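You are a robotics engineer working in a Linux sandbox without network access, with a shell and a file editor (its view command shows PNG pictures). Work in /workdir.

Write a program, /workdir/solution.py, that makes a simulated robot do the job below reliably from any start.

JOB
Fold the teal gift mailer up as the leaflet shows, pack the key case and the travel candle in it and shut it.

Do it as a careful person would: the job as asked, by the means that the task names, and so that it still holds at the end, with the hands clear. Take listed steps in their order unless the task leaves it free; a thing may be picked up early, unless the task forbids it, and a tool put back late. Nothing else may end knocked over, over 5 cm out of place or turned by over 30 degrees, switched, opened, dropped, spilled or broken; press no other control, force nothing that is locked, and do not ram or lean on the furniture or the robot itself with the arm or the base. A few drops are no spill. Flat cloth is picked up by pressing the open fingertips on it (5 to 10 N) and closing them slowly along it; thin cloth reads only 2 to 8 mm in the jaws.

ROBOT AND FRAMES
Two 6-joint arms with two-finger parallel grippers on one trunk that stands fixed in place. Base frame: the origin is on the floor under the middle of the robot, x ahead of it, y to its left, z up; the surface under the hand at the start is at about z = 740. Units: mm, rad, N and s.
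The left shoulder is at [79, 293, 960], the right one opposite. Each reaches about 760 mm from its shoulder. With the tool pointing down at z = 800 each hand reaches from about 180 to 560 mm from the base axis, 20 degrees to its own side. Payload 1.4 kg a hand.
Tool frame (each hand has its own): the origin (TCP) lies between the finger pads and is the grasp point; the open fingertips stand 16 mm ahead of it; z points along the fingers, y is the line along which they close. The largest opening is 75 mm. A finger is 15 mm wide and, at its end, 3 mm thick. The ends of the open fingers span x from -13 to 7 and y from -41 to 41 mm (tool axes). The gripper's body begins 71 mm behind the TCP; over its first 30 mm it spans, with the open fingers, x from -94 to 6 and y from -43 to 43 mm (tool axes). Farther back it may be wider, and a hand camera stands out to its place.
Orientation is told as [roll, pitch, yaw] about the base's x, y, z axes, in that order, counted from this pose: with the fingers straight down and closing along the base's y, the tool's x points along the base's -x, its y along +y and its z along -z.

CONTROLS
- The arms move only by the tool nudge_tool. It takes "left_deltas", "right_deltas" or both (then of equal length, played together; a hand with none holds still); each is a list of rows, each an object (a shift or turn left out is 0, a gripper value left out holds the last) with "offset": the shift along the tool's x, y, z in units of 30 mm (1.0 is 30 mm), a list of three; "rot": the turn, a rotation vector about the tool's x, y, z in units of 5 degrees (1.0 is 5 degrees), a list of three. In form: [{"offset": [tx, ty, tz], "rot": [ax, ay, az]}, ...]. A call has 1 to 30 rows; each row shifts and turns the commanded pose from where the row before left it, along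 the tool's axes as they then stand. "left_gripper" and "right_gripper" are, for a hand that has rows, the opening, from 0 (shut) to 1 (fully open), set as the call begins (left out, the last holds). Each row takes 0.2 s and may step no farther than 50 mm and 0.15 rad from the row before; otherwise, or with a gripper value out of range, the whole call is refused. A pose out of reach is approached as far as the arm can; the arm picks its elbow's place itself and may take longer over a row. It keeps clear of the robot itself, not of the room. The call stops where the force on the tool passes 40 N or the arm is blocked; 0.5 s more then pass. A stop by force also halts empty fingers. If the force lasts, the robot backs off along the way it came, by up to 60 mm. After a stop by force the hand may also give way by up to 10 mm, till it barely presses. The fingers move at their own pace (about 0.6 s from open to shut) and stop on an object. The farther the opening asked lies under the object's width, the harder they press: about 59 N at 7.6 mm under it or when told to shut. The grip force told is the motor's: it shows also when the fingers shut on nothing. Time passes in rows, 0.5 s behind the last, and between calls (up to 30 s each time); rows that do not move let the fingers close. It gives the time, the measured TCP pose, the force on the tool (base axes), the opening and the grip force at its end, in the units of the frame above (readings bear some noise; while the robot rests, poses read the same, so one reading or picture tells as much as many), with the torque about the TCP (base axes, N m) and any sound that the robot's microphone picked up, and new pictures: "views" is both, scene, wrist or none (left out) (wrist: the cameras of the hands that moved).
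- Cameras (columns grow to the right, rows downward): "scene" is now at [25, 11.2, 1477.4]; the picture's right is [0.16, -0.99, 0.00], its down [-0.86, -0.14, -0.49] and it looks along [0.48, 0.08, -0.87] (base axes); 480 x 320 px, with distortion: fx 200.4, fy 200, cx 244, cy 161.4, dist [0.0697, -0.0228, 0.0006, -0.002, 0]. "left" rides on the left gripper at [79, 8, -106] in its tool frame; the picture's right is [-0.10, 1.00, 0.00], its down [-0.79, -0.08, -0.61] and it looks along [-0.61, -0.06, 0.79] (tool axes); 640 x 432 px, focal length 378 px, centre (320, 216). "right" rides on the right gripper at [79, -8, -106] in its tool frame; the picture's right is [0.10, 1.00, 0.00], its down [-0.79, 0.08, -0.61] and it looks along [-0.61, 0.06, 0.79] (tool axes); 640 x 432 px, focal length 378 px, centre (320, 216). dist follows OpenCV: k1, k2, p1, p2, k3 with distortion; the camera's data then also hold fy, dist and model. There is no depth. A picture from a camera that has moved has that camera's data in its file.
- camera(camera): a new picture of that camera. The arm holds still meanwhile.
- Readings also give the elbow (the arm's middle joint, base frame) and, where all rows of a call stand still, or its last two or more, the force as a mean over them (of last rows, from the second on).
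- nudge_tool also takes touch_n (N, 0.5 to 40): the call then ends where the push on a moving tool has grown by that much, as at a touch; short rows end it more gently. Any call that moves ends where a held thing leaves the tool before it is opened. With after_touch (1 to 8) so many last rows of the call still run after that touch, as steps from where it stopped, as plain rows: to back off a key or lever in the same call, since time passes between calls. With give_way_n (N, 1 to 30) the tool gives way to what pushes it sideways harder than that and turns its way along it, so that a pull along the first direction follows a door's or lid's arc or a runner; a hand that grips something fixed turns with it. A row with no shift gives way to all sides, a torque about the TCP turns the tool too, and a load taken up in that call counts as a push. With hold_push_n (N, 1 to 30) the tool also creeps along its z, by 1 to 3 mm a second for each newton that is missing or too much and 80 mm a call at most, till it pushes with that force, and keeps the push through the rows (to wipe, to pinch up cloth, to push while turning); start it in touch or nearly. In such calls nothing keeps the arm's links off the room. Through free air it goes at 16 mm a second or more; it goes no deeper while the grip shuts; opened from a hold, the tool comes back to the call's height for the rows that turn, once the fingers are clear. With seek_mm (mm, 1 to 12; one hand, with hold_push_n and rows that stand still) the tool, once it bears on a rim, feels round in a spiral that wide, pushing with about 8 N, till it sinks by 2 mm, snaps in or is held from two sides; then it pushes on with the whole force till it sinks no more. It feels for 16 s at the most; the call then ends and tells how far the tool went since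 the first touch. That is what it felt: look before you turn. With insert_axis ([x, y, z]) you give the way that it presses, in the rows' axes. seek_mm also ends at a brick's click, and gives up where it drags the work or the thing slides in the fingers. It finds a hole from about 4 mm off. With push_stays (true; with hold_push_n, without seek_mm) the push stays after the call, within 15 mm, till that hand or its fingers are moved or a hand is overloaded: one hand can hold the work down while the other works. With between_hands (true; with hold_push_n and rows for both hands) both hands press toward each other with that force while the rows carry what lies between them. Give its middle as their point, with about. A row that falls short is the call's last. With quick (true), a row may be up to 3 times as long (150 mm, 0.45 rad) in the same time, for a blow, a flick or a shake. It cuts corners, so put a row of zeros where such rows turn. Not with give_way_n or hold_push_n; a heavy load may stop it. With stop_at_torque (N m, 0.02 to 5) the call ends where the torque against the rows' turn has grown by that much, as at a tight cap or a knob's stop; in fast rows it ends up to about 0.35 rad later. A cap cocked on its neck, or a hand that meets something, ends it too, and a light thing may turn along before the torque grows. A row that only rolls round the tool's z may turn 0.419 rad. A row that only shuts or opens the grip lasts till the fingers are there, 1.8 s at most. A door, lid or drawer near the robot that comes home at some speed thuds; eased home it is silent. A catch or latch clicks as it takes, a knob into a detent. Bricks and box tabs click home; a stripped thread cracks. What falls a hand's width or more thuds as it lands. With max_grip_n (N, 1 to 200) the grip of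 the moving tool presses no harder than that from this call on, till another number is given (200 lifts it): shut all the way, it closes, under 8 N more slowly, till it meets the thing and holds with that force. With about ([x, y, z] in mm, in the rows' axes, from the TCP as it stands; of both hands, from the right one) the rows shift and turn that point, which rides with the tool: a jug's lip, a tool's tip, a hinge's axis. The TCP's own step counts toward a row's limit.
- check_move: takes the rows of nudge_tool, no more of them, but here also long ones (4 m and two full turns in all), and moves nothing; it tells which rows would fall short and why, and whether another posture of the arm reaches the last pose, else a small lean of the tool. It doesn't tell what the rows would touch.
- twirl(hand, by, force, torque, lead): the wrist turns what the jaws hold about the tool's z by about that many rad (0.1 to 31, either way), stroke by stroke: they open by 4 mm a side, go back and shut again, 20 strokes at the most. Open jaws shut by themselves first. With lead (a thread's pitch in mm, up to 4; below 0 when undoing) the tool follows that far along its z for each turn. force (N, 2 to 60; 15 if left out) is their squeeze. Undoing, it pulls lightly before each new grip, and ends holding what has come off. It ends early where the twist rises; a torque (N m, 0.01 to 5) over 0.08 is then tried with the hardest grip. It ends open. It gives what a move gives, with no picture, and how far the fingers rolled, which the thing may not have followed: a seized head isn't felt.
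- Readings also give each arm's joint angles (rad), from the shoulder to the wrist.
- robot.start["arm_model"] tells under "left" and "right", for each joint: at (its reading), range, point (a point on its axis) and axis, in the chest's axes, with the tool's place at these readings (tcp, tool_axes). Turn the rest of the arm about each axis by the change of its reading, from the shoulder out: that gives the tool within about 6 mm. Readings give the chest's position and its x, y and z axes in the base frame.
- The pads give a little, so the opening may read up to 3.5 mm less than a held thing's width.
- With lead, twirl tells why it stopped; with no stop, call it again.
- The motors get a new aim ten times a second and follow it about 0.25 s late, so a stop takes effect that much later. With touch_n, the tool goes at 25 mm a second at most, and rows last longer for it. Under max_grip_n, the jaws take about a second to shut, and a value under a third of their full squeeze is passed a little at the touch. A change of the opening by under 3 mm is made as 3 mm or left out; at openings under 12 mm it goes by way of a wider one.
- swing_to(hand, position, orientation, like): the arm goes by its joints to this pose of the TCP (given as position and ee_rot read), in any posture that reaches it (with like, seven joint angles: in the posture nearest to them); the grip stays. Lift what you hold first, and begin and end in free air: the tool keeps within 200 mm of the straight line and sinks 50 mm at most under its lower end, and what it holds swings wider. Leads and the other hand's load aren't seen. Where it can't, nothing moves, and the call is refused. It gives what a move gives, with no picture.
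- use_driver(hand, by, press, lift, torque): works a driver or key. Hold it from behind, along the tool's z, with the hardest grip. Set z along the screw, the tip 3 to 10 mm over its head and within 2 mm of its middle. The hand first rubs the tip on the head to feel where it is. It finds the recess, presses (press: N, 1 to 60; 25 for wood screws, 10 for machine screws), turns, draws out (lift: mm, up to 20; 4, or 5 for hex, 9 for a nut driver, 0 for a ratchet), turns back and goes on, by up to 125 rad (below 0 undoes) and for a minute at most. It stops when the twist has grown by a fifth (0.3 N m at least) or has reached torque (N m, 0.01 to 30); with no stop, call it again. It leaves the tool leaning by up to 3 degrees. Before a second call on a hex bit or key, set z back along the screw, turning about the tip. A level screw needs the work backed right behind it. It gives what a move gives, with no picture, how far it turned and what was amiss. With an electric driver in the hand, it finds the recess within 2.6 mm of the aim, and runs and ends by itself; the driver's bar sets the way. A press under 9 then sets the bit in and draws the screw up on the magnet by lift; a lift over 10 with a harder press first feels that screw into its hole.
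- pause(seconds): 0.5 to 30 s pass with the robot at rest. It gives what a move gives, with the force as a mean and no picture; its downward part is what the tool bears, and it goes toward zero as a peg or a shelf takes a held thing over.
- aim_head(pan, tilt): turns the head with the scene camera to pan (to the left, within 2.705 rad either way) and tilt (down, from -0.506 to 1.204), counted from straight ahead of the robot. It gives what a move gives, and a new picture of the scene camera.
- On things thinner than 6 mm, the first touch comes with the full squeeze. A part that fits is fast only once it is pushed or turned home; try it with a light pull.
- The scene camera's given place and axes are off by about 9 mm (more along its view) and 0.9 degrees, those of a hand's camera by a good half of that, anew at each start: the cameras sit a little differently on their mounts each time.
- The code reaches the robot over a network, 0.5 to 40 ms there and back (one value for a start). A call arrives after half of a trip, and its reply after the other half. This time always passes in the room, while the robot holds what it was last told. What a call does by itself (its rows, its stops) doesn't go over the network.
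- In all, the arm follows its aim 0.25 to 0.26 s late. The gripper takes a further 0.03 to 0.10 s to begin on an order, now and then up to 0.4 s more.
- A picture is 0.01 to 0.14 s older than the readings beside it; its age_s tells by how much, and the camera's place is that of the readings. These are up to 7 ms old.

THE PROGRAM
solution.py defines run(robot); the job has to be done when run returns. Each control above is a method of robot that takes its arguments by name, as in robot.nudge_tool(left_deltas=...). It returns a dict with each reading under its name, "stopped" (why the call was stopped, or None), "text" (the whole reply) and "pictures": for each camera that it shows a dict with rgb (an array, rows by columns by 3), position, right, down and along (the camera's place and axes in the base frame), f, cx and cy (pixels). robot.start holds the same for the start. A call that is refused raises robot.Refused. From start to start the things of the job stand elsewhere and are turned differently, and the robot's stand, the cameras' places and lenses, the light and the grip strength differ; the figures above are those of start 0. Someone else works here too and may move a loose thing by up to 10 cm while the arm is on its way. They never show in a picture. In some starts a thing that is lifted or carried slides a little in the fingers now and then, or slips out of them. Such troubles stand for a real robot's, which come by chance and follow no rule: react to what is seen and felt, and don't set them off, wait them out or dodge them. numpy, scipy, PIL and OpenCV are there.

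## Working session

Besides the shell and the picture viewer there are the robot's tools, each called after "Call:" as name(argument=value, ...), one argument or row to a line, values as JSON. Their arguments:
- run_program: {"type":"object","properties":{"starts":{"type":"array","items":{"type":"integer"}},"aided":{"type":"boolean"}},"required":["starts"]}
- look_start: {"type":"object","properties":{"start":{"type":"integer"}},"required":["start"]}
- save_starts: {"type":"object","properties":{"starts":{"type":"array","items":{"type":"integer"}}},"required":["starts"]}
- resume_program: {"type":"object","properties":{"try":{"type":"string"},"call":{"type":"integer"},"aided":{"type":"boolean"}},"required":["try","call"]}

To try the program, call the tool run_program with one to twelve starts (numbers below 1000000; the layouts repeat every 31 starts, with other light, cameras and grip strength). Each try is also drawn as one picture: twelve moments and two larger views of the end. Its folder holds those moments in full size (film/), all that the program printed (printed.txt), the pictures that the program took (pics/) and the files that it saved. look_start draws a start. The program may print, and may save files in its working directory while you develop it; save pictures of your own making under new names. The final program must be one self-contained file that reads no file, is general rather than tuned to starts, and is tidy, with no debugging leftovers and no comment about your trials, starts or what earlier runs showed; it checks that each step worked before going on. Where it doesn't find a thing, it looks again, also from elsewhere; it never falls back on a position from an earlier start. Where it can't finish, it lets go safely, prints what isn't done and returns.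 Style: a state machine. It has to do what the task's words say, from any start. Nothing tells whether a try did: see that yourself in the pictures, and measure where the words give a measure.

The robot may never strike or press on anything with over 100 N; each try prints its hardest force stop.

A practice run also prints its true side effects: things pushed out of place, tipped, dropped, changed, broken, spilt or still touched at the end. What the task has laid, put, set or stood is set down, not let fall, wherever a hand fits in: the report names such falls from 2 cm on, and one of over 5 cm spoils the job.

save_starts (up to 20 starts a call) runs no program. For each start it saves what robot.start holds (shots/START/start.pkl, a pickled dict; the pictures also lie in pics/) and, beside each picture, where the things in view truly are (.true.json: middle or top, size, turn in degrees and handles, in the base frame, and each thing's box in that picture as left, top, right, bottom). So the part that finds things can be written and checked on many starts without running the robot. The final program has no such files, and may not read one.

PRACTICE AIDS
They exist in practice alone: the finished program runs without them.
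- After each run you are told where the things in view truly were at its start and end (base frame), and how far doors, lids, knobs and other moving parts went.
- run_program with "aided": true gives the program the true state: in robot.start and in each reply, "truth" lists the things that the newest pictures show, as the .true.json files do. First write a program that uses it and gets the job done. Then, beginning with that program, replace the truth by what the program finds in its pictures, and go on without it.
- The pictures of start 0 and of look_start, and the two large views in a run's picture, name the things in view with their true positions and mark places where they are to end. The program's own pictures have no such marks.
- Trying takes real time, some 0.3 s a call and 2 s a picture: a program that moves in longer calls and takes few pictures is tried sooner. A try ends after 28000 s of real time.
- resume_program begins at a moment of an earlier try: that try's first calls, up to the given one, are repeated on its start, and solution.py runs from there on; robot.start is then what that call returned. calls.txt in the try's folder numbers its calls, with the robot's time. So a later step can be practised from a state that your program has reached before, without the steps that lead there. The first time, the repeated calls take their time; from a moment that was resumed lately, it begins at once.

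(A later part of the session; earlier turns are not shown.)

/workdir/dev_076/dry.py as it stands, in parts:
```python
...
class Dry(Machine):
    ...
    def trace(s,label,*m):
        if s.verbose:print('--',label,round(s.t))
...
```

Call:
resume_program(
  try="runs/081_start23",
  call=210,
  aided=true,
)

```text
start 23: the program ran to its end; ended at 774 s after 191 calls; force stops 0; side effects: none; picture: runs/082_start23/film.png
truly, at the start (base frame, mm): teal gift mailer middle [513.0, -48.0, 741.0], turned 49.0 degrees; key case middle [422.0, 293.0, 748.0], turned -88.0 degrees; teal gift mailer inside top [510.0, -46.0, 743.0], turned 49.0 degrees; travel candle middle [692.0, -271.0, 749.0], turned 175.0 degrees; teal gift mailer tuck flap middle [335.0, 107.0, 741.0], turned to -0.0 degrees (shut 90.0, open 0.0); teal gift mailer lid middle [392.0, 57.0, 741.0], turned to -0.0 degrees (shut 90.0, open 0.0); teal gift mailer left lid wing middle [327.0, -17.0, 741.0], turned to 0.0 degrees (shut 90.0, open 0.0); teal gift mailer right lid wing middle [457.0, 131.0, 741.0], turned to 0.0 degrees (shut 90.0, open 0.0); teal gift mailer back wall middle [452.0, 5.0, 741.0], turned to -0.0 degrees (shut 90.0, open 0.0); teal gift mailer left back ear middle [382.0, -77.0, 741.0], turned to 0.0 degrees (shut 90.0, open 0.0); teal gift mailer right back ear middle [524.0, 85.0, 741.0], turned to 0.0 degrees (shut 90.0, open 0.0); teal gift mailer left outer wall middle [435.0, -137.0, 741.0], turned to -0.0 degrees (shut 90.0, open 0.0); teal gift mailer right outer wall middle [591.0, 40.0, 741.0], turned to -0.0 degrees (shut 90.0, open 0.0); teal gift mailer left wall top middle [413.0, -162.0, 741.0], turned to -0.0 degrees (shut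 90.0, open 0.0); teal gift mailer right wall top middle [612.0, 65.0, 741.0], turned to -0.0 degrees (shut 90.0, open 0.0); teal gift mailer left inner wall middle [392.0, -186.0, 741.0], turned to -0.0 degrees (shut 90.0, open 0.0)
truly, at the end (base frame, mm): teal gift mailer middle [407.0, -26.0, 741.0], turned -91.0 degrees; key case middle [412.0, 3.0, 751.0], turned -1.0 degrees; teal gift mailer right wall top middle [406.0, -111.0, 801.0], turned to 84.3 degrees (shut 90.0, open 0.0)
truly, parts that move: teal gift mailer tuck flap turns from 90 (shut) to 0 (open) degrees: -0 at the start, -0 to 127.5 on the way, 88.2 at the end; teal gift mailer lid turns from 90 (shut) to 0 (open) degrees: -0 at the start, -7.7 to 91.4 on the way, 91.4 at the end; teal gift mailer left lid wing turns from 90 (shut) to 0 (open) degrees: 0 at the start, 0 to 169.6 on the way, 95 at the end; teal gift mailer right lid wing turns from 90 (shut) to 0 (open) degrees: 0 at the start, -0.9 to 172 on the way, 96.5 at the end; teal gift mailer back wall turns from 90 (shut) to 0 (open) degrees: -0 at the start, -0 to 91.3 on the way, 91.3 at the end; teal gift mailer left back ear turns from 90 (shut) to 0 (open) degrees: 0 at the start, 0 to 90 on the way, 89.5 at the end; teal gift mailer right back ear turns from 90 (shut) to 0 (open) degrees: 0 at the start, 0 to 90.2 on the way, 89.4 at the end; teal gift mailer left outer wall turns from 90 (shut) to 0 (open) degrees: -0 at the start, -0 to 90.4 on the way, 89.5 at the end
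The mailer is folded, packed and shut.
```

```bash
cd /workdir; cat runs/082_start23/trace.txt | cut -c1-150 | head -50;  tail -5 runs/082_start23/trace.txt | cut -c1-150
```

```text
215 470s pressed 8 [-12.7  86.4  61.7] fr=88 ba=90 oR=90 tR=79 iR=100 | [430.3   6.  -90.1] 
216 471s pressed 15 [-13.3  86.   60.3] fr=88 ba=90 oR=90 tR=79 iR=100 | [430.4   6.  -89.8] 
217 472s pressed 21 [-14.   86.   59.1] fr=88 ba=90 oR=90 tR=84 iR=95 | [430.4   6.  -89.8] 
220 477s fit [420.6   6.8 -89.3] 0.97 89 88 oR=90 tR=85 iR=95 | [430.3   5.3 -89.7] 
== 220 left_wall
222 479s fit [420.6   7.4 -89.4] 0.79 fr=88 ba=90 oR=90 tR=85 iR=95 | [430.4   5.3 -89.6] 
229 494s under [-29.3 196.7  15.9] fr=88 ba=90 oL=8 tL=6 iL=5 oR=90 tR=85 iR=95 | [430.4   5.4 -89.7] 
230 498s upright fr=88 ba=90 oL=78 tL=7 iL=7 oR=90 tR=85 iR=95 | [430.4   5.4 -89.7] 
231 499s let go fr=88 ba=90 oR=90 tR=85 iR=95 | [430.4   5.3 -89.6] 
233 502s fit [420.7   7.2 -89.5] 0.96 89 35 oL=35 oR=90 tR=85 iR=95 | [430.3   5.3 -89.7] 
237 509s round lid [45.5 73.3 96.7] [ 53.8  67.  104.3] fr=88 ba=90 oR=90 tR=85 iR=95 | [430.4   5.3 -89.6] 
238 512s pinched 2.40 fr=88 ba=90 oR=90 tR=85 iR=95 | [418.3   5.  -90.1] 2
239 514s lid held [39.5 75.9 94.6] fr=88 ba=90 oR=90 tR=85 iR=95 | [418.6   2.3 -90.4] 
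241 518s upright oL=88 tL=5 iL=4 oR=90 tR=85 iR=95 | [417.3   1.7 -89.7] 
242 520s rolled [-17.8  42.4  91.3] oL=90 tL=46 iL=14 oR=90 tR=85 iR=95 | [417.3   1.7 -89.7] 
243 522s rolled [-17.4  39.3  56.2] oL=84 tL=93 iL=12 oR=90 tR=85 iR=95 | [417.3   1.7 -89.7] 
244 523s down [-17.1  39.6  46.6] oL=85 tL=86 iL=32 oR=90 tR=85 iR=95 | [417.3   1.7 -89.7] 
245 524s closing [-16.5  39.8  34.5] 48.20 fr=88 oL=88 tL=95 iL=34 oR=90 tR=85 iR=95 | [417.6   2.1 -89.8] 
246 526s closing [-13.7  45.8  26.9] 40.30 fr=88 oL=90 tL=99 iL=40 oR=90 tR=85 iR=95 | [417.6   1.8 -89.8] 
247 527s closing [-11.7  54.2  24.2] 32.30 fr=88 oL=90 tL=99 iL=50 oR=90 tR=85 iR=95 | [417.6   1.3 -89.7] 
249 529s closing [-2.2 71.2 31.4] 17.40 oL=89 tL=74 iL=94 oR=90 tR=85 iR=95 | [421.7   2.7 -91.7] 2
250 532s roll 7 [-1.6 71.4 28.8] 17.20 fr=88 oL=90 tL=73 iL=98 oR=90 tR=85 iR=95 | [422.6   3.  -92.2] 2
251 533s roll 11 [-2.8 72.8 26.4] 17.60 fr=88 oL=90 tL=70 iL=103 oR=90 tR=85 iR=95 | [422.4   3.  -92.2] 1
252 534s roll 14 [-4.8 74.8 22.2] 17.60 fr=88 oL=90 tL=69 iL=107 oR=90 tR=85 iR=95 | [422.1   3.1 -92. ] 
253 535s roll 17 [-4.8 77.1 20.6] 17.80 fr=88 oL=90 tL=75 iL=106 oR=90 tR=85 iR=95 | [422.1   3.1 -92. ] 
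   SOUND 254 heard: click
254 536s roll 20 [-5.2 77.8 19.3] 19.10 fr=88 oL=90 tL=80 iL=101 oR=90 tR=85 iR=95 | [422.1   3.1 -92. ] 
255 539s out oL=90 tL=80 iL=100 oR=90 tR=85 iR=95 | [422.   3. -92.] 
256 540s open oL=90 tL=80 iL=100 oR=90 tR=85 iR=95 | [422.   3. -92.] 
257 542s away fr=89 ba=90 oL=90 tL=80 iL=100 tR=85 | [421.7   3.  -92.2] 
259 545s fit [412.2   3.9 -91.4] 0.95 88 88 oL=90 tL=80 iL=100 oR=90 tR=85 iR=95 | [422.   3. -92.] 
263 552s pressed 8 [-10.1  81.7  60.6] fr=89 ba=90 oL=90 tL=88 iL=92 tR=85 | [421.7   3.  -92.2] 
264 553s pressed 15 [-11.   81.7  58.2] fr=89 ba=90 oL=90 tL=94 iL=86 tR=85 | [421.7   3.  -92.2] 
265 554s pressed 21 [-12.5  82.1  56.4] fr=89 ba=90 oL=90 tL=94 iL=86 tR=85 | [421.7   3.  -92.2] 
268 559s fit [412.2   4.  -91.5] 0.95 88 88 oL=90 tL=94 iL=86 oR=90 tR=85 iR=95 | [422.   3. -92.] 
269 559s fit [412.2   4.  -91.5] 0.95 89 oL=90 tL=94 iL=86 oR=90 tR=85 iR=95 | [422.   3. -92.] 
== 269 pack
270 559s filled 0 oL=90 tL=94 iL=86 oR=90 tR=85 iR=95 | [422.   3. -92.] 
271 559s item travel candle [ 398.4 -390.9    0. ] 0.62 oL=90 tL=94 iL=86 oR=90 tR=85 iR=95 | [422.   3. -92.]  [ 405. -392.  749.  174.]
274 562s close look travel candle right 0.00 35 [ 398.7 -390.     0. ] 0.76 fr=89 ba=90 tR=85 iR=95 | [421.7   3.  -92.1]  [ 405. -392.  749.  174.]
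279 566s last look travel candle [ 403.2 -388.2    0. ] 0.67 fr=89 ba=90 tR=85 iR=95 | [421.7   3.  -92.1]  [ 405. -392.  749.  174.]
281 571s gripped [ 398.2 -388.1  744.7] 47.50 fr=89 ba=90 tR=85 iR=95 | [421.7   3.  -92.1] 
284 573s fit [412.2   4.2 -91.5] 0.95 fr=89 ba=90 tL=94 iL=86 tR=85 iR=95 | [421.7   3.  -92.1] 
288 578s over box [ 3.7 28.4 98.1] fr=89 ba=90 tL=94 iL=86 tR=85 iR=95 | [421.7   3.  -92.1] 
290 581s low [ 3.2 28.4 31.6] fr=89 ba=90 oL=90 tL=94 iL=86 tR=85 iR=95 | [421.7   3.  -92.2] 
291 582s down [ 2.9 29.4  8.3] 47.50 fr=89 ba=90 oL=90 tL=94 iL=86 tR=85 iR=95 | [421.7   3.  -92.2] 
293 587s packed fr=89 ba=90 oL=90 tL=94 iL=86 tR=85 iR=95 | [420.8   2.  -91.3] 
295 589s fit [411.4   2.9 -90.9] 0.94  | [421.   2. -91.] 
== 295 pack
296 589s filled 1856  | [421.   2. -91.] 
392 746s tuck let go [-17.5  13.3  86. ] fr=90 ba=91 li=66 oL=90 tL=94 iL=86 tR=84 iR=95 | [408.3 -25.8 -90.6] 
394 750s shut [-24.   12.9  57.4] fr=89 ba=91 li=91 oL=90 tL=94 iL=86 oR=90 tR=84 iR=95 | [406.8 -26.  -90.8] 
395 761s pressed [-24.   13.   57.5] fr=89 ba=91 li=91 oL=90 tL=94 iL=86 oR=90 tR=84 iR=95 | [406.8 -26.  -90.8] 
398 766s fit [397.3 -24.6 -90.4] 0.95 107 tR=84 | [407. -26. -91.] 
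400 770s side view {'lid': 90, 'tuck': 89} 0.91 fr=89 ba=91 li=91 oL=90 tL=94 iL=86 oR=90 tR=84 iR=95 | [406.8 -26.  -90.8] 
```

```bash
cd /workdir; cp -r dev dev_082; head -20 dev/dry.py | cut -c1-200; python3 - <<'E'
import re,ast
src=''.join(open(f'dev/{n}.py').read() for n in 'lib_geom lib_see lib_fit lib_arm lib_open lib_job lib_run'.split())
src='\n'.join(l for l in src.split('\n') if 'self.trace(' not in l)
t=ast.parse(src)
names=[n.name for n in ast.walk(t) if isinstance(n,(ast.FunctionDef,ast.ClassDef))]+[x.id for n in t.body if isinstance(n,ast.Assign) for x in n.targets if isinstance(x,ast.Name)]
print([n for n in names if len(re.findall(r'\b'+n+r'\b',src))<2])
attrs=set(re.findall(r'self\.(\w+)',src))
print([a for a in attrs if len(re.findall(r'\.'+a+r'\b',src))<2 and not re.search(r'def '+a+r'\b',src)])
print([(i,len(l)) for i,l in enumerate(src.split('\n')) if len(l)>140])
E
python3 -m pyflakes --version
```

```text
# offline dry run: perfect arms, prints reach margins and clearances for each play()
import sys,pickle
src=''.join(open('/workdir/dev/'+f).read() for f in ('lib_geom.py','lib_see.py','lib_fit.py','lib_arm.py','lib_open.py','lib_job.py','lib_run.py') if __import__('os').path.exists('/workdir/dev/'+f))
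exec(src)
from scipy.spatial import ConvexHull
np.set_printoptions(precision=1,suppress=True,linewidth=170)
def short(c): return c[:2] if isinstance(c, str) else ''.join(w[0] for w in c[0].split()) + 'LR'[c[1] > 0]
PTS={}
for n,(pa,at,ax,ol) in PANELS.items():
    g=np.stack(np.meshgrid(np.arange(ol[:,0].min(),ol[:,0].max(),6),np.arange(ol[:,1].min(),ol[:,1].max(),6)),-1).reshape(-1,2)
    g=[p for p in g if cv2.pointPolygonTest(ol.astype('f4'),tuple(map(float,p)),False)>0]
    for a,b in zip(ol,np.roll(ol,-1,0)): g+=list(np.linspace(a,b,int(np.linalg.norm(b-a)/2.5)+2))
    PTS[n]=np.c_[np.array(g),np.full(len(g),1.3)]
HC={}
def hulls(w):
    w=round(w)
    if w not in HC:
        H=hand_hulls(w);pts=[]
        for h in H:
            c=ConvexHull(h)
['reach_margin', 'hand_hulls', 'Machine', 'felt', 'run']
['force']
[(1263, 158), (1354, 142), (1365, 148), (1477, 146)]
python3.13: No module named pyflakes
```

```bash
cd /workdir && ls dev && wc -l dev/*.py && cat dev/mk.sh
```

```text
dbg.py
dry.py
lay.py
lib_arm.py
lib_fit.py
lib_geom.py
lib_job.py
lib_open.py
lib_run.py
lib_see.py
mk.sh
old
report.py
show.py
x.py
zoom.py
    68 dev/dbg.py
    89 dev/dry.py
    20 dev/lay.py
   312 dev/lib_arm.py
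   176 dev/lib_fit.py
   196 dev/lib_geom.py
   468 dev/lib_job.py
   288 dev/lib_open.py
   221 dev/lib_run.py
   168 dev/lib_see.py
    16 dev/report.py
    16 dev/show.py
     6 dev/x.py
    10 dev/zoom.py
  2054 total
#!/bin/bash
# mk.sh exp.py : library + debug + experiment -> solution.py
cd /workdir; cat dev/lib_geom.py dev/lib_see.py dev/lib_fit.py dev/lib_arm.py dev/lib_open.py dev/lib_job.py $(ls dev/lib_run.py 2>/dev/null) dev/dbg.py $1 > solution.py; python3 -m py_compile solution.py
```

```bash
cd /workdir && cat dev/lib_geom.py dev/lib_see.py
```

```text
import re
from collections import Counter, namedtuple

import numpy as np
import cv2
from scipy.ndimage import map_coordinates
from scipy.optimize import least_squares
from scipy.spatial.transform import Rotation

# ---------------------------------------------------------------- geometry
# Lengths are in mm and angles in degrees, joint angles of the arms in rad.

TABLE = 740.0
SIDE = {'left': 1, 'right': -1}
DOWN = np.diag([-1.0, 1.0, -1.0])


def vec(*a):
    return np.array(a, float)


def unit(v):
    return v / (np.linalg.norm(v, axis=-1, keepdims=True) + 1e-12)


def turn(v):
    """Rotation matrix of a rotation vector in degrees."""
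    return cv2.Rodrigues(np.radians(np.asarray(v, float)))[0]


def turn_of(R):
    return np.degrees(Rotation.from_matrix(R).as_rotvec())


def rot_x(a):
    return turn((a, 0, 0))


def rot_y(a):
    return turn((0, a, 0))


def rot_z(a):
    return turn((0, 0, a))


def wrap(a, period=360.0):
    return (a + period / 2) % period - period / 2


def blend(a, b, t):
    """The pose (and push, if any) that lies the share t of the way from a to b."""
    return (a[0] + (b[0] - a[0]) * t, a[1] @ turn(turn_of(a[1].T @ b[1]) * t),
            *(x + (y - x) * t for x, y in zip(a[2:], b[2:])))


def polar(r, a):
    return vec(r * np.cos(np.radians(a)), r * np.sin(np.radians(a)))


# ---------------------------------------------------------------- arm kinematics

JOINT_LOW = vec(-2.583, -1.535, 0.45, -1.535, 0.035, -2.059)
JOINT_HIGH = vec(3.019, 2.059, 3.054, 1.535, 3.106, 2.059)


def arm_ik(hand, p, R):
    s = SIDE[hand]
    wrist = p - 44 * R[:, 0] - 166.3 * R[:, 2] - vec(60, 300 * s, 960)
    swing = np.arctan2(wrist[1], wrist[0])
    out = vec(np.cos(swing), np.sin(swing), 0)
    z = R[:, 2]
    lean = np.arcsin(np.clip(z[1] * out[0] - z[0] * out[1], -1, 1))
    pitch = np.arctan2(-z[2], z @ out)
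    r, e = wrist @ out - 20 - 74 * np.cos(pitch), wrist[2] + 74 * np.sin(pitch)
    upper, fore, d = 264.0, np.hypot(245, 60), np.hypot(r, e)
    d = min(d, upper + fore - 0.01)
    q2 = np.pi / 2 - np.arctan2(e, r) - np.arccos((upper ** 2 + d ** 2 - fore ** 2) / (2 * upper * d))
    q3 = np.pi - np.arccos((upper ** 2 + fore ** 2 - d ** 2) / (2 * upper * fore)) + np.arctan2(60, 245)
    x0 = -np.sin(pitch) * out - vec(0, 0, np.cos(pitch))
    roll = np.arctan2(np.cross(x0, R[:, 0]) @ z, x0 @ R[:, 0])
    return vec(-s * swing, q2, q3, pitch - q2 - q3 + np.pi / 2, np.pi / 2 + s * lean, -s * roll)


def arm_chain(hand, q, longer=(0, 0, 0)):
    """Shoulder, elbow, wrist, wrist centre and the tool pose at these joint angles."""
    s, a = SIDE[hand], np.degrees(q)
    R = rot_z(-s * a[0])
    shoulder = vec(60, 300 * s, 960) + 20 * R[:, 0]
    R = R @ rot_y(a[1])
    elbow = shoulder + (264 + longer[0]) * R[:, 2]
    R = R @ rot_y(a[2] - 90)
    wrist = elbow + R @ vec(245 + longer[1], 0, 60)
    R = R @ rot_y(a[3] - 90)
    centre = wrist - (74 + longer[2]) * R[:, 2]
    R = R @ rot_x(s * (a[4] - 90)) @ rot_z(s * a[5]) @ DOWN
    return shoulder, elbow, wrist, centre, (centre + R @ vec(44, 0, 166.3), R)


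def reach_margin(hand, p, R):
    q = arm_ik(hand, p, R)
    return float(np.minimum(q - JOINT_LOW, JOINT_HIGH - q).min())


# What separates the read pose from the true one: joint offsets, flex under gravity, link lengths,
# shift and tilt of the arm's foot, shift and turn of the hand. Usual values and their spread:
ERROR_MEAN = np.r_[np.zeros(6), 0.4, -0.5, 1.1, np.zeros(14)]
ERROR_SPREAD = np.r_[0.7, 0.8, 1.0, 2.0, 1.5, 4.0, 0.4, 0.8, 0.4, 1, 1, 0.5, 5, 4, 3, 0.4, 0.4, 0.8, 0.8, 1.2, 0.5, 0.5, 0.3]
BACKLASH = np.radians([0.13, 0.04, 0.03, 0.07, 0.08, 0.05])


def true_pose(hand, q, way, err):
    """The tool's true pose at the read joint angles q, which were reached going this way."""
    q = q + np.radians(err[:6]) - BACKLASH * way
    fore = q[1] + q[2] - np.pi / 2
    load = np.cumsum([0.25 * np.cos(fore + q[3]), 0.6 * np.cos(fore), 0.9 * np.sin(q[1])])
    q[1:4] += np.radians(err[6:9] * vec(load[2], load[1], 4 * load[0]))
    p, R = arm_chain(hand, q, err[9:12])[-1]
    foot, tilt = vec(60, 300 * SIDE[hand], 960), turn((err[15], err[16], 0))
    return foot + tilt @ (p + R @ err[17:20] - foot) + err[12:15], tilt @ R @ turn(err[20:23])


# ---------------------------------------------------------------- the hand

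TIP = 14.6
FINGER_EDGE = np.array([(8.7, 20.2, -48.8), (8.6, 19.1, -46), (8.7, 6.1, -14.9), (6.5, 2.5, TIP),
                        (6.5, 0, TIP), (-6.7, 0, TIP), (-34, 0, -25)])
MOUNT_AXES = {'left': np.array([[-0.0973, -0.7871, -0.6091], [0.9953, -0.0769, -0.0597], [0, -0.612, 0.7909]]),
              'right': np.array([[0.0973, -0.7871, -0.6091], [0.9953, 0.0769, 0.0597], [0, -0.612, 0.7909]])}


def hand_hulls(width):
    """Convex parts of the hand in its tool frame: two pieces a finger, body, wrist and camera."""
    def layer(x0, x1, thick, z):
        return [(x, y, z) for x in (x0, x1) for y in (0, thick)]

    tip, knee, root = layer(-6.7, 6.5, 2.5, TIP), layer(-30, 8.7, 6.1, -15), layer(-80, 9, 21, -49)
    parts = [(np.array(piece) + (0, width / 2, 0)) * (1, s, 1) for s in (1, -1) for piece in (tip + knee, knee + root)]
    half = max(43.0, width / 2 + 22)
    for xs, ys, zs in (((-94, 9), (-half, half), (-49, -62)), ((-94, 6), (-43, 43), (-62, -101)),
                       ((-76, -12), (-32, 32), (-101, -200)), ((62, 100), (-24, 24), (-98, -135))):
        parts.append(np.array([(x, y, z) for x in xs for y in ys for z in zs], float))
    return parts


# ---------------------------------------------------------------- the mailer
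# Its frame: origin on the table under the middle of the floor, x to its right wall, y to its lid.

CARD = 2.6


def mirrored(half):
    return half + [(-x, y) for x, y in half[::-1] if x]


def make_panels():
    """name: (parent, a point of the crease, its axis, outline). The outlines lie in the flat blank."""
    notch = [(10.5 * np.sin(a), -110 + 10.5 * np.cos(a)) for a in np.radians([0, 30, 60, 90])]
    corner = [(49.9 + 22 * np.cos(a), 240.4 + 22 * np.sin(a)) for a in np.radians([0, 22, 45, 68, 90])]
    panels = {
        'floor': (None, (0, 0), (1, 0), mirrored([(88.2, -51.5), (88.2, 51.5)])),
        'front': ('floor', (0, -51.5), (-1, 0), mirrored(notch + [(85, -110), (85, -51.5)])),
        'back': ('floor', (0, 51.5), (1, 0), mirrored([(85, 51.5), (85, 110.4)])),
        'lid': ('back', (0, 110.4), (1, 0), mirrored([(76.9, 110.4), (76.9, 210.3)])),
        'tuck': ('lid', (0, 210.3), (1, 0), mirrored([(71.9, 210.3)] + corner))}
    ear = [(85, 54.8), (128.5, 54.8), (131.8, 58), (131.8, 92.3), (107, 106.6), (85, 108.1)]
    wing = [(76.9, 113), (84, 113.8), (92, 117.2), (104, 126), (114, 137), (126.3, 155), (126.3, 185.7), (76.9, 203.3)]
    for s in (1, -1):
        for name, parent, x, outline in (
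                ('outer', 'floor', 88.2, [(88.2, -52.6), (147.4, -52.6), (147.4, 52.6), (88.2, 52.6)]),
                ('top', ('outer', s), 147.4, [(147.4, -48.6), (154.1, -48.3), (154.1, 48.3), (147.4, 48.6)]),
                ('inner', ('top', s), 154.1, [(154.1, -48.3), (210.4, -45.5), (210.4, 45.5), (154.1, 48.3)]),
                ('front ear', 'front', 85, [(x, -y) for x, y in ear[::-1]]),
                ('back ear', 'back', 85, ear),
                ('wing', 'lid', 76.9, wing)):
            panels[name, s] = (parent, (s * x, 0), (0, -s), [(s * a, b) for a, b in outline[::s]])
    return {n: (parent, vec(*at, CARD / 2), vec(*axis, 0), np.array(outline, float))
            for n, (parent, at, axis, outline) in panels.items()}


PANELS = make_panels()
CREASES = list(PANELS)[1:]


def panel_frames(angles):
    """For each panel the turn and shift that take it from the flat blank to its folded place."""
    frames = {'floor': (np.eye(3), np.zeros(3))}
    for name in CREASES:
        parent, at, axis, _ = PANELS[name]
        (R, t), fold = frames[parent], turn(axis * angles[name])
        frames[name] = R @ fold, t + R @ (at - fold @ at)
    return frames


def box_frame(place):
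    return vec(place[0], place[1], TABLE), rot_z(place[2])


# ---------------------------------------------------------------- pictures

class View:
    """A picture with its camera. Hand cameras are placed by the arm's calibration."""

    def __init__(self, picture, arm=None):
        self.rgb = picture['rgb']
        self.f = vec(picture['f'], picture.get('fy', picture['f']))
        self.centre = vec(picture['cx'], picture['cy'])
        self.dist = np.array(picture.get('dist', np.zeros(5)), float)
        self.arm = arm
        self.pos = np.array(picture['position'], float)
        self.axes = np.stack([picture['right'], picture['down'], picture['along']], 1)
        if arm:
            self.q, self.way, self.width = arm.q.copy(), arm.way.copy(), arm.width
            self.pos, self.axes = arm.camera_pose(self.q, self.way)
        image = self.rgb.astype(np.float32)
        bright = image.reshape(-1, 3)[::7]
        bright = bright[bright[:, 0] >= np.percentile(bright[:, 0], 93)].mean(0)
        self.image = image / bright
        self.grey = self.image.mean(-1)
        self.red = self.image[..., 0]
        self.hue = (self.image[..., 1:].mean(-1) - self.red) / (self.grey + 0.03)

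    def project(self, points, pos=None, axes=None):
        local = (points - (self.pos if pos is None else pos)) @ (self.axes if axes is None else axes)
        uv = local[..., :2] / np.maximum(local[..., 2:], 5.0)
        if self.dist.any():
            r2 = np.minimum((uv ** 2).sum(-1, keepdims=True), 3.5)
            uv = uv * (1 + r2 * (self.dist[0] + r2 * self.dist[1]))
        return uv * self.f + self.centre

    def sample(self, layer, uv):
        return map_coordinates(layer, [uv[..., 1], uv[..., 0]], order=1, cval=np.nan)

    def top_view(self, layer, grid):
        """The layer as it lies on a grid of points in the room; NaN outside the picture."""
        uv = self.project(grid).astype(np.float32)
        return cv2.remap(layer, uv[..., 0], uv[..., 1], cv2.INTER_LINEAR, borderValue=(np.nan,) * 3)


def plane_grid(centre, half, step, z):
    line = np.arange(-half, half + 0.1, step)
    x, y = np.meshgrid(centre[0] + line, centre[1] + line)
    return np.stack([x, y, np.full_like(x, z)], -1)


def image_normals(view, points, tangents, pos, axes):
    uv = view.project(points, pos, axes)
    t = unit(view.project(points + 0.1 * tangents, pos, axes) - uv)
    return uv, np.c_[-t[:, 1], t[:, 0]]


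def find_steps(view, layer, uv, normals, radius):
    """Along each normal: where the layer rises most, by how much, and the point's offsets."""
    s = np.arange(-radius - 2, radius + 2.1, 0.5)
    values = view.sample(layer, uv[:, None] + normals[:, None] * s[:, None])
    rise = np.nan_to_num(values[:, 4:] - values[:, :-4])
    k = rise.argmax(1)
    inside = (k > 0) & (k < rise.shape[1] - 1)
    k, i = np.clip(k, 1, rise.shape[1] - 2), np.arange(len(k))
    a, b, c = rise[i, k - 1], rise[i, k], rise[i, k + 1]
    offset = s[k + 2] + 0.25 * np.clip((c - a) / (2 * b - a - c + 1e-9), -1, 1)
    return uv + normals * offset[:, None], b * inside


def robust_step(residual, size, scale, spread, so_far):
    """One damped Gauss-Newton step; gives the step, the information matrix and the residuals."""
    r = residual(np.zeros(size))
    J = np.stack([(residual(0.01 * e) - r) / 0.01 for e in np.eye(size)], 1)
    step = np.zeros(size)
    for _ in range(4):
        w = 1 / (scale ** 2 + (r + J @ step) ** 2)
        info = (J.T * w) @ J
        step = np.linalg.solve(info + np.diag(spread ** -2.0), -(J.T * w) @ r - so_far / spread ** 2)
    return step, info, r + J @ step


def fit_mount(hand, views):
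    """Where the camera sits on the hand, from the fingers' outline. None if they don't show clearly."""
    nominal = vec(79.47, 7.72 * SIDE[hand], -105.76)
    x, spread = np.zeros(6), vec(4, 4, 4, 0.5, 0.5, 0.5)

    def mount(x):
        return nominal + x[:3], turn(x[3:]) @ MOUNT_AXES[hand]

    for radius in (45, 35, 25, 15, 8, 4, 3, 3):
        found = []
        for view in views:
            points, tangents = [], []
            for s in (1, -1):
                edge = (FINGER_EDGE + (0, view.width / 2, 0)) * (1, s, 1)
                for a, b, n in zip(edge[:-1], edge[1:], (0, 14, 10, 2, 6, 14)):
                    points += [a + (b - a) * (k + 1) / (n + 1) for k in range(n)]
                    tangents += [s * unit(b - a)] * n
            points = np.array(points)
            uv, normals = image_normals(view, points, np.array(tangents), *mount(x))
            at, rise = find_steps(view, view.image[..., 1], uv, normals, radius)
            good = (rise > 0.1) & (view.sample(view.image[..., 1], at - 2 * normals) < 0.42)
            found.append((view, points[good], normals[good], at[good]))
        step, _, r = robust_step(lambda d: np.concatenate(
            [((v.project(p, *mount(x + d)) - at) * n).sum(1) for v, p, n, at in found]), 6, radius / 4, spread, x)
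        x = x + step
    return mount(x) if (np.abs(r) < 1).sum() > 55 * len(views) else None


def blank_mask(step, half, yaw):
    mask = np.zeros((2 * half + 1,) * 2, np.uint8)
    for _, _, _, outline in PANELS.values():
        cv2.fillPoly(mask, [np.round((outline @ rot_z(yaw)[:2, :2].T / step + half) * 8).astype(np.int32)], 1, shift=3)
    return mask


def search_blank(view, centre, within, yaws, step=4.0):
    """The flat blank's (x, y, yaw) near centre that fits the picture best, and the share of it in view."""
    half = int(290 / step)
    grid = plane_grid(centre, half * step + step * np.ceil(within / step), step, TABLE + CARD)
    hue, grey = view.top_view(view.hue, grid), view.top_view(view.grey, grid)
    teal = hue > 0.4
    vote = teal.astype(np.float32) - ((hue < 0.2) & (grey > 0.55))
    best = None
    for yaw in yaws:
        mask = blank_mask(step, half, yaw)
        rim = cv2.dilate(mask, np.ones((7, 7), np.uint8)) - mask
        _, score, _, (i, j) = cv2.minMaxLoc(cv2.matchTemplate(vote, mask.astype(np.float32) - rim, cv2.TM_CCORR))
        if best is None or score > best[0]:
            seen = (teal[j:j + len(mask), i:i + len(mask)] * mask).sum() / mask.sum()
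            best = (score, vec(*grid[j + half, i + half, :2], yaw), seen)
    return best[1], best[2]


def blank_rim():
    """Points on the flat blank's rim that have open table beside them, with the rim's direction."""
    mask, points, tangents = blank_mask(0.5, 600, 0), [], []
    for _, _, _, outline in PANELS.values():
        for a, b in zip(outline, np.roll(outline, -1, 0)):
            length, t = np.linalg.norm(b - a), unit(b - a)
            for d in np.arange(1.5, length - 1.4, 2.5):
                beside = np.round((a + t * d + np.outer((1.5, 5), (t[1], -t[0]))) * 2 + 600).astype(int)
                if not mask[beside[:, 1], beside[:, 0]].any() and not (abs(a[0]) > 210 and abs(a[1] + t[1] * d) < 12):
                    points.append((*(a + t * d), CARD))
                    tangents.append((*t, 0))
    return np.array(points), np.array(tangents)


RIM = blank_rim()


def camera_over_blank(view, place):
    """The camera's pose in the flat blank's frame and its information matrix, or None."""
    origin, axes = box_frame(place)
    pos, R = axes.T @ (view.pos - origin), axes.T @ view.axes
    x, spread = np.zeros(6), vec(25, 25, 15, 5, 5, 5) if view.arm else vec(25, 25, 12, 0.6, 0.6, 3)
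    for radius in (24, 16, 10, 6, 4, 3, 3) if view.arm else (6, 4, 3, 2, 2):
        uv, normals = image_normals(view, *RIM, pos + x[:3], turn(x[3:]) @ R)
        at, rise = find_steps(view, view.red, uv, normals, radius)
        good = (rise > 0.15) & (view.sample(view.hue, at - min(radius, 3) * normals) > 0.35) \
            & (view.sample(view.grey, at + min(radius, 5) * normals) > 0.45)
        if good.sum() < 40:
            return None
        step, info, r = robust_step(lambda d: ((view.project(RIM[0][good], pos + (x + d)[:3], turn((x + d)[3:]) @ R)
                                                - at[good]) * normals[good]).sum(1), 6, radius / 4, spread, x)
        x = x + step
    if (np.abs(r) < 1).sum() < max(50, 0.7 * len(r)):
        return None
    return pos + x[:3], turn(x[3:]) @ R, info
```

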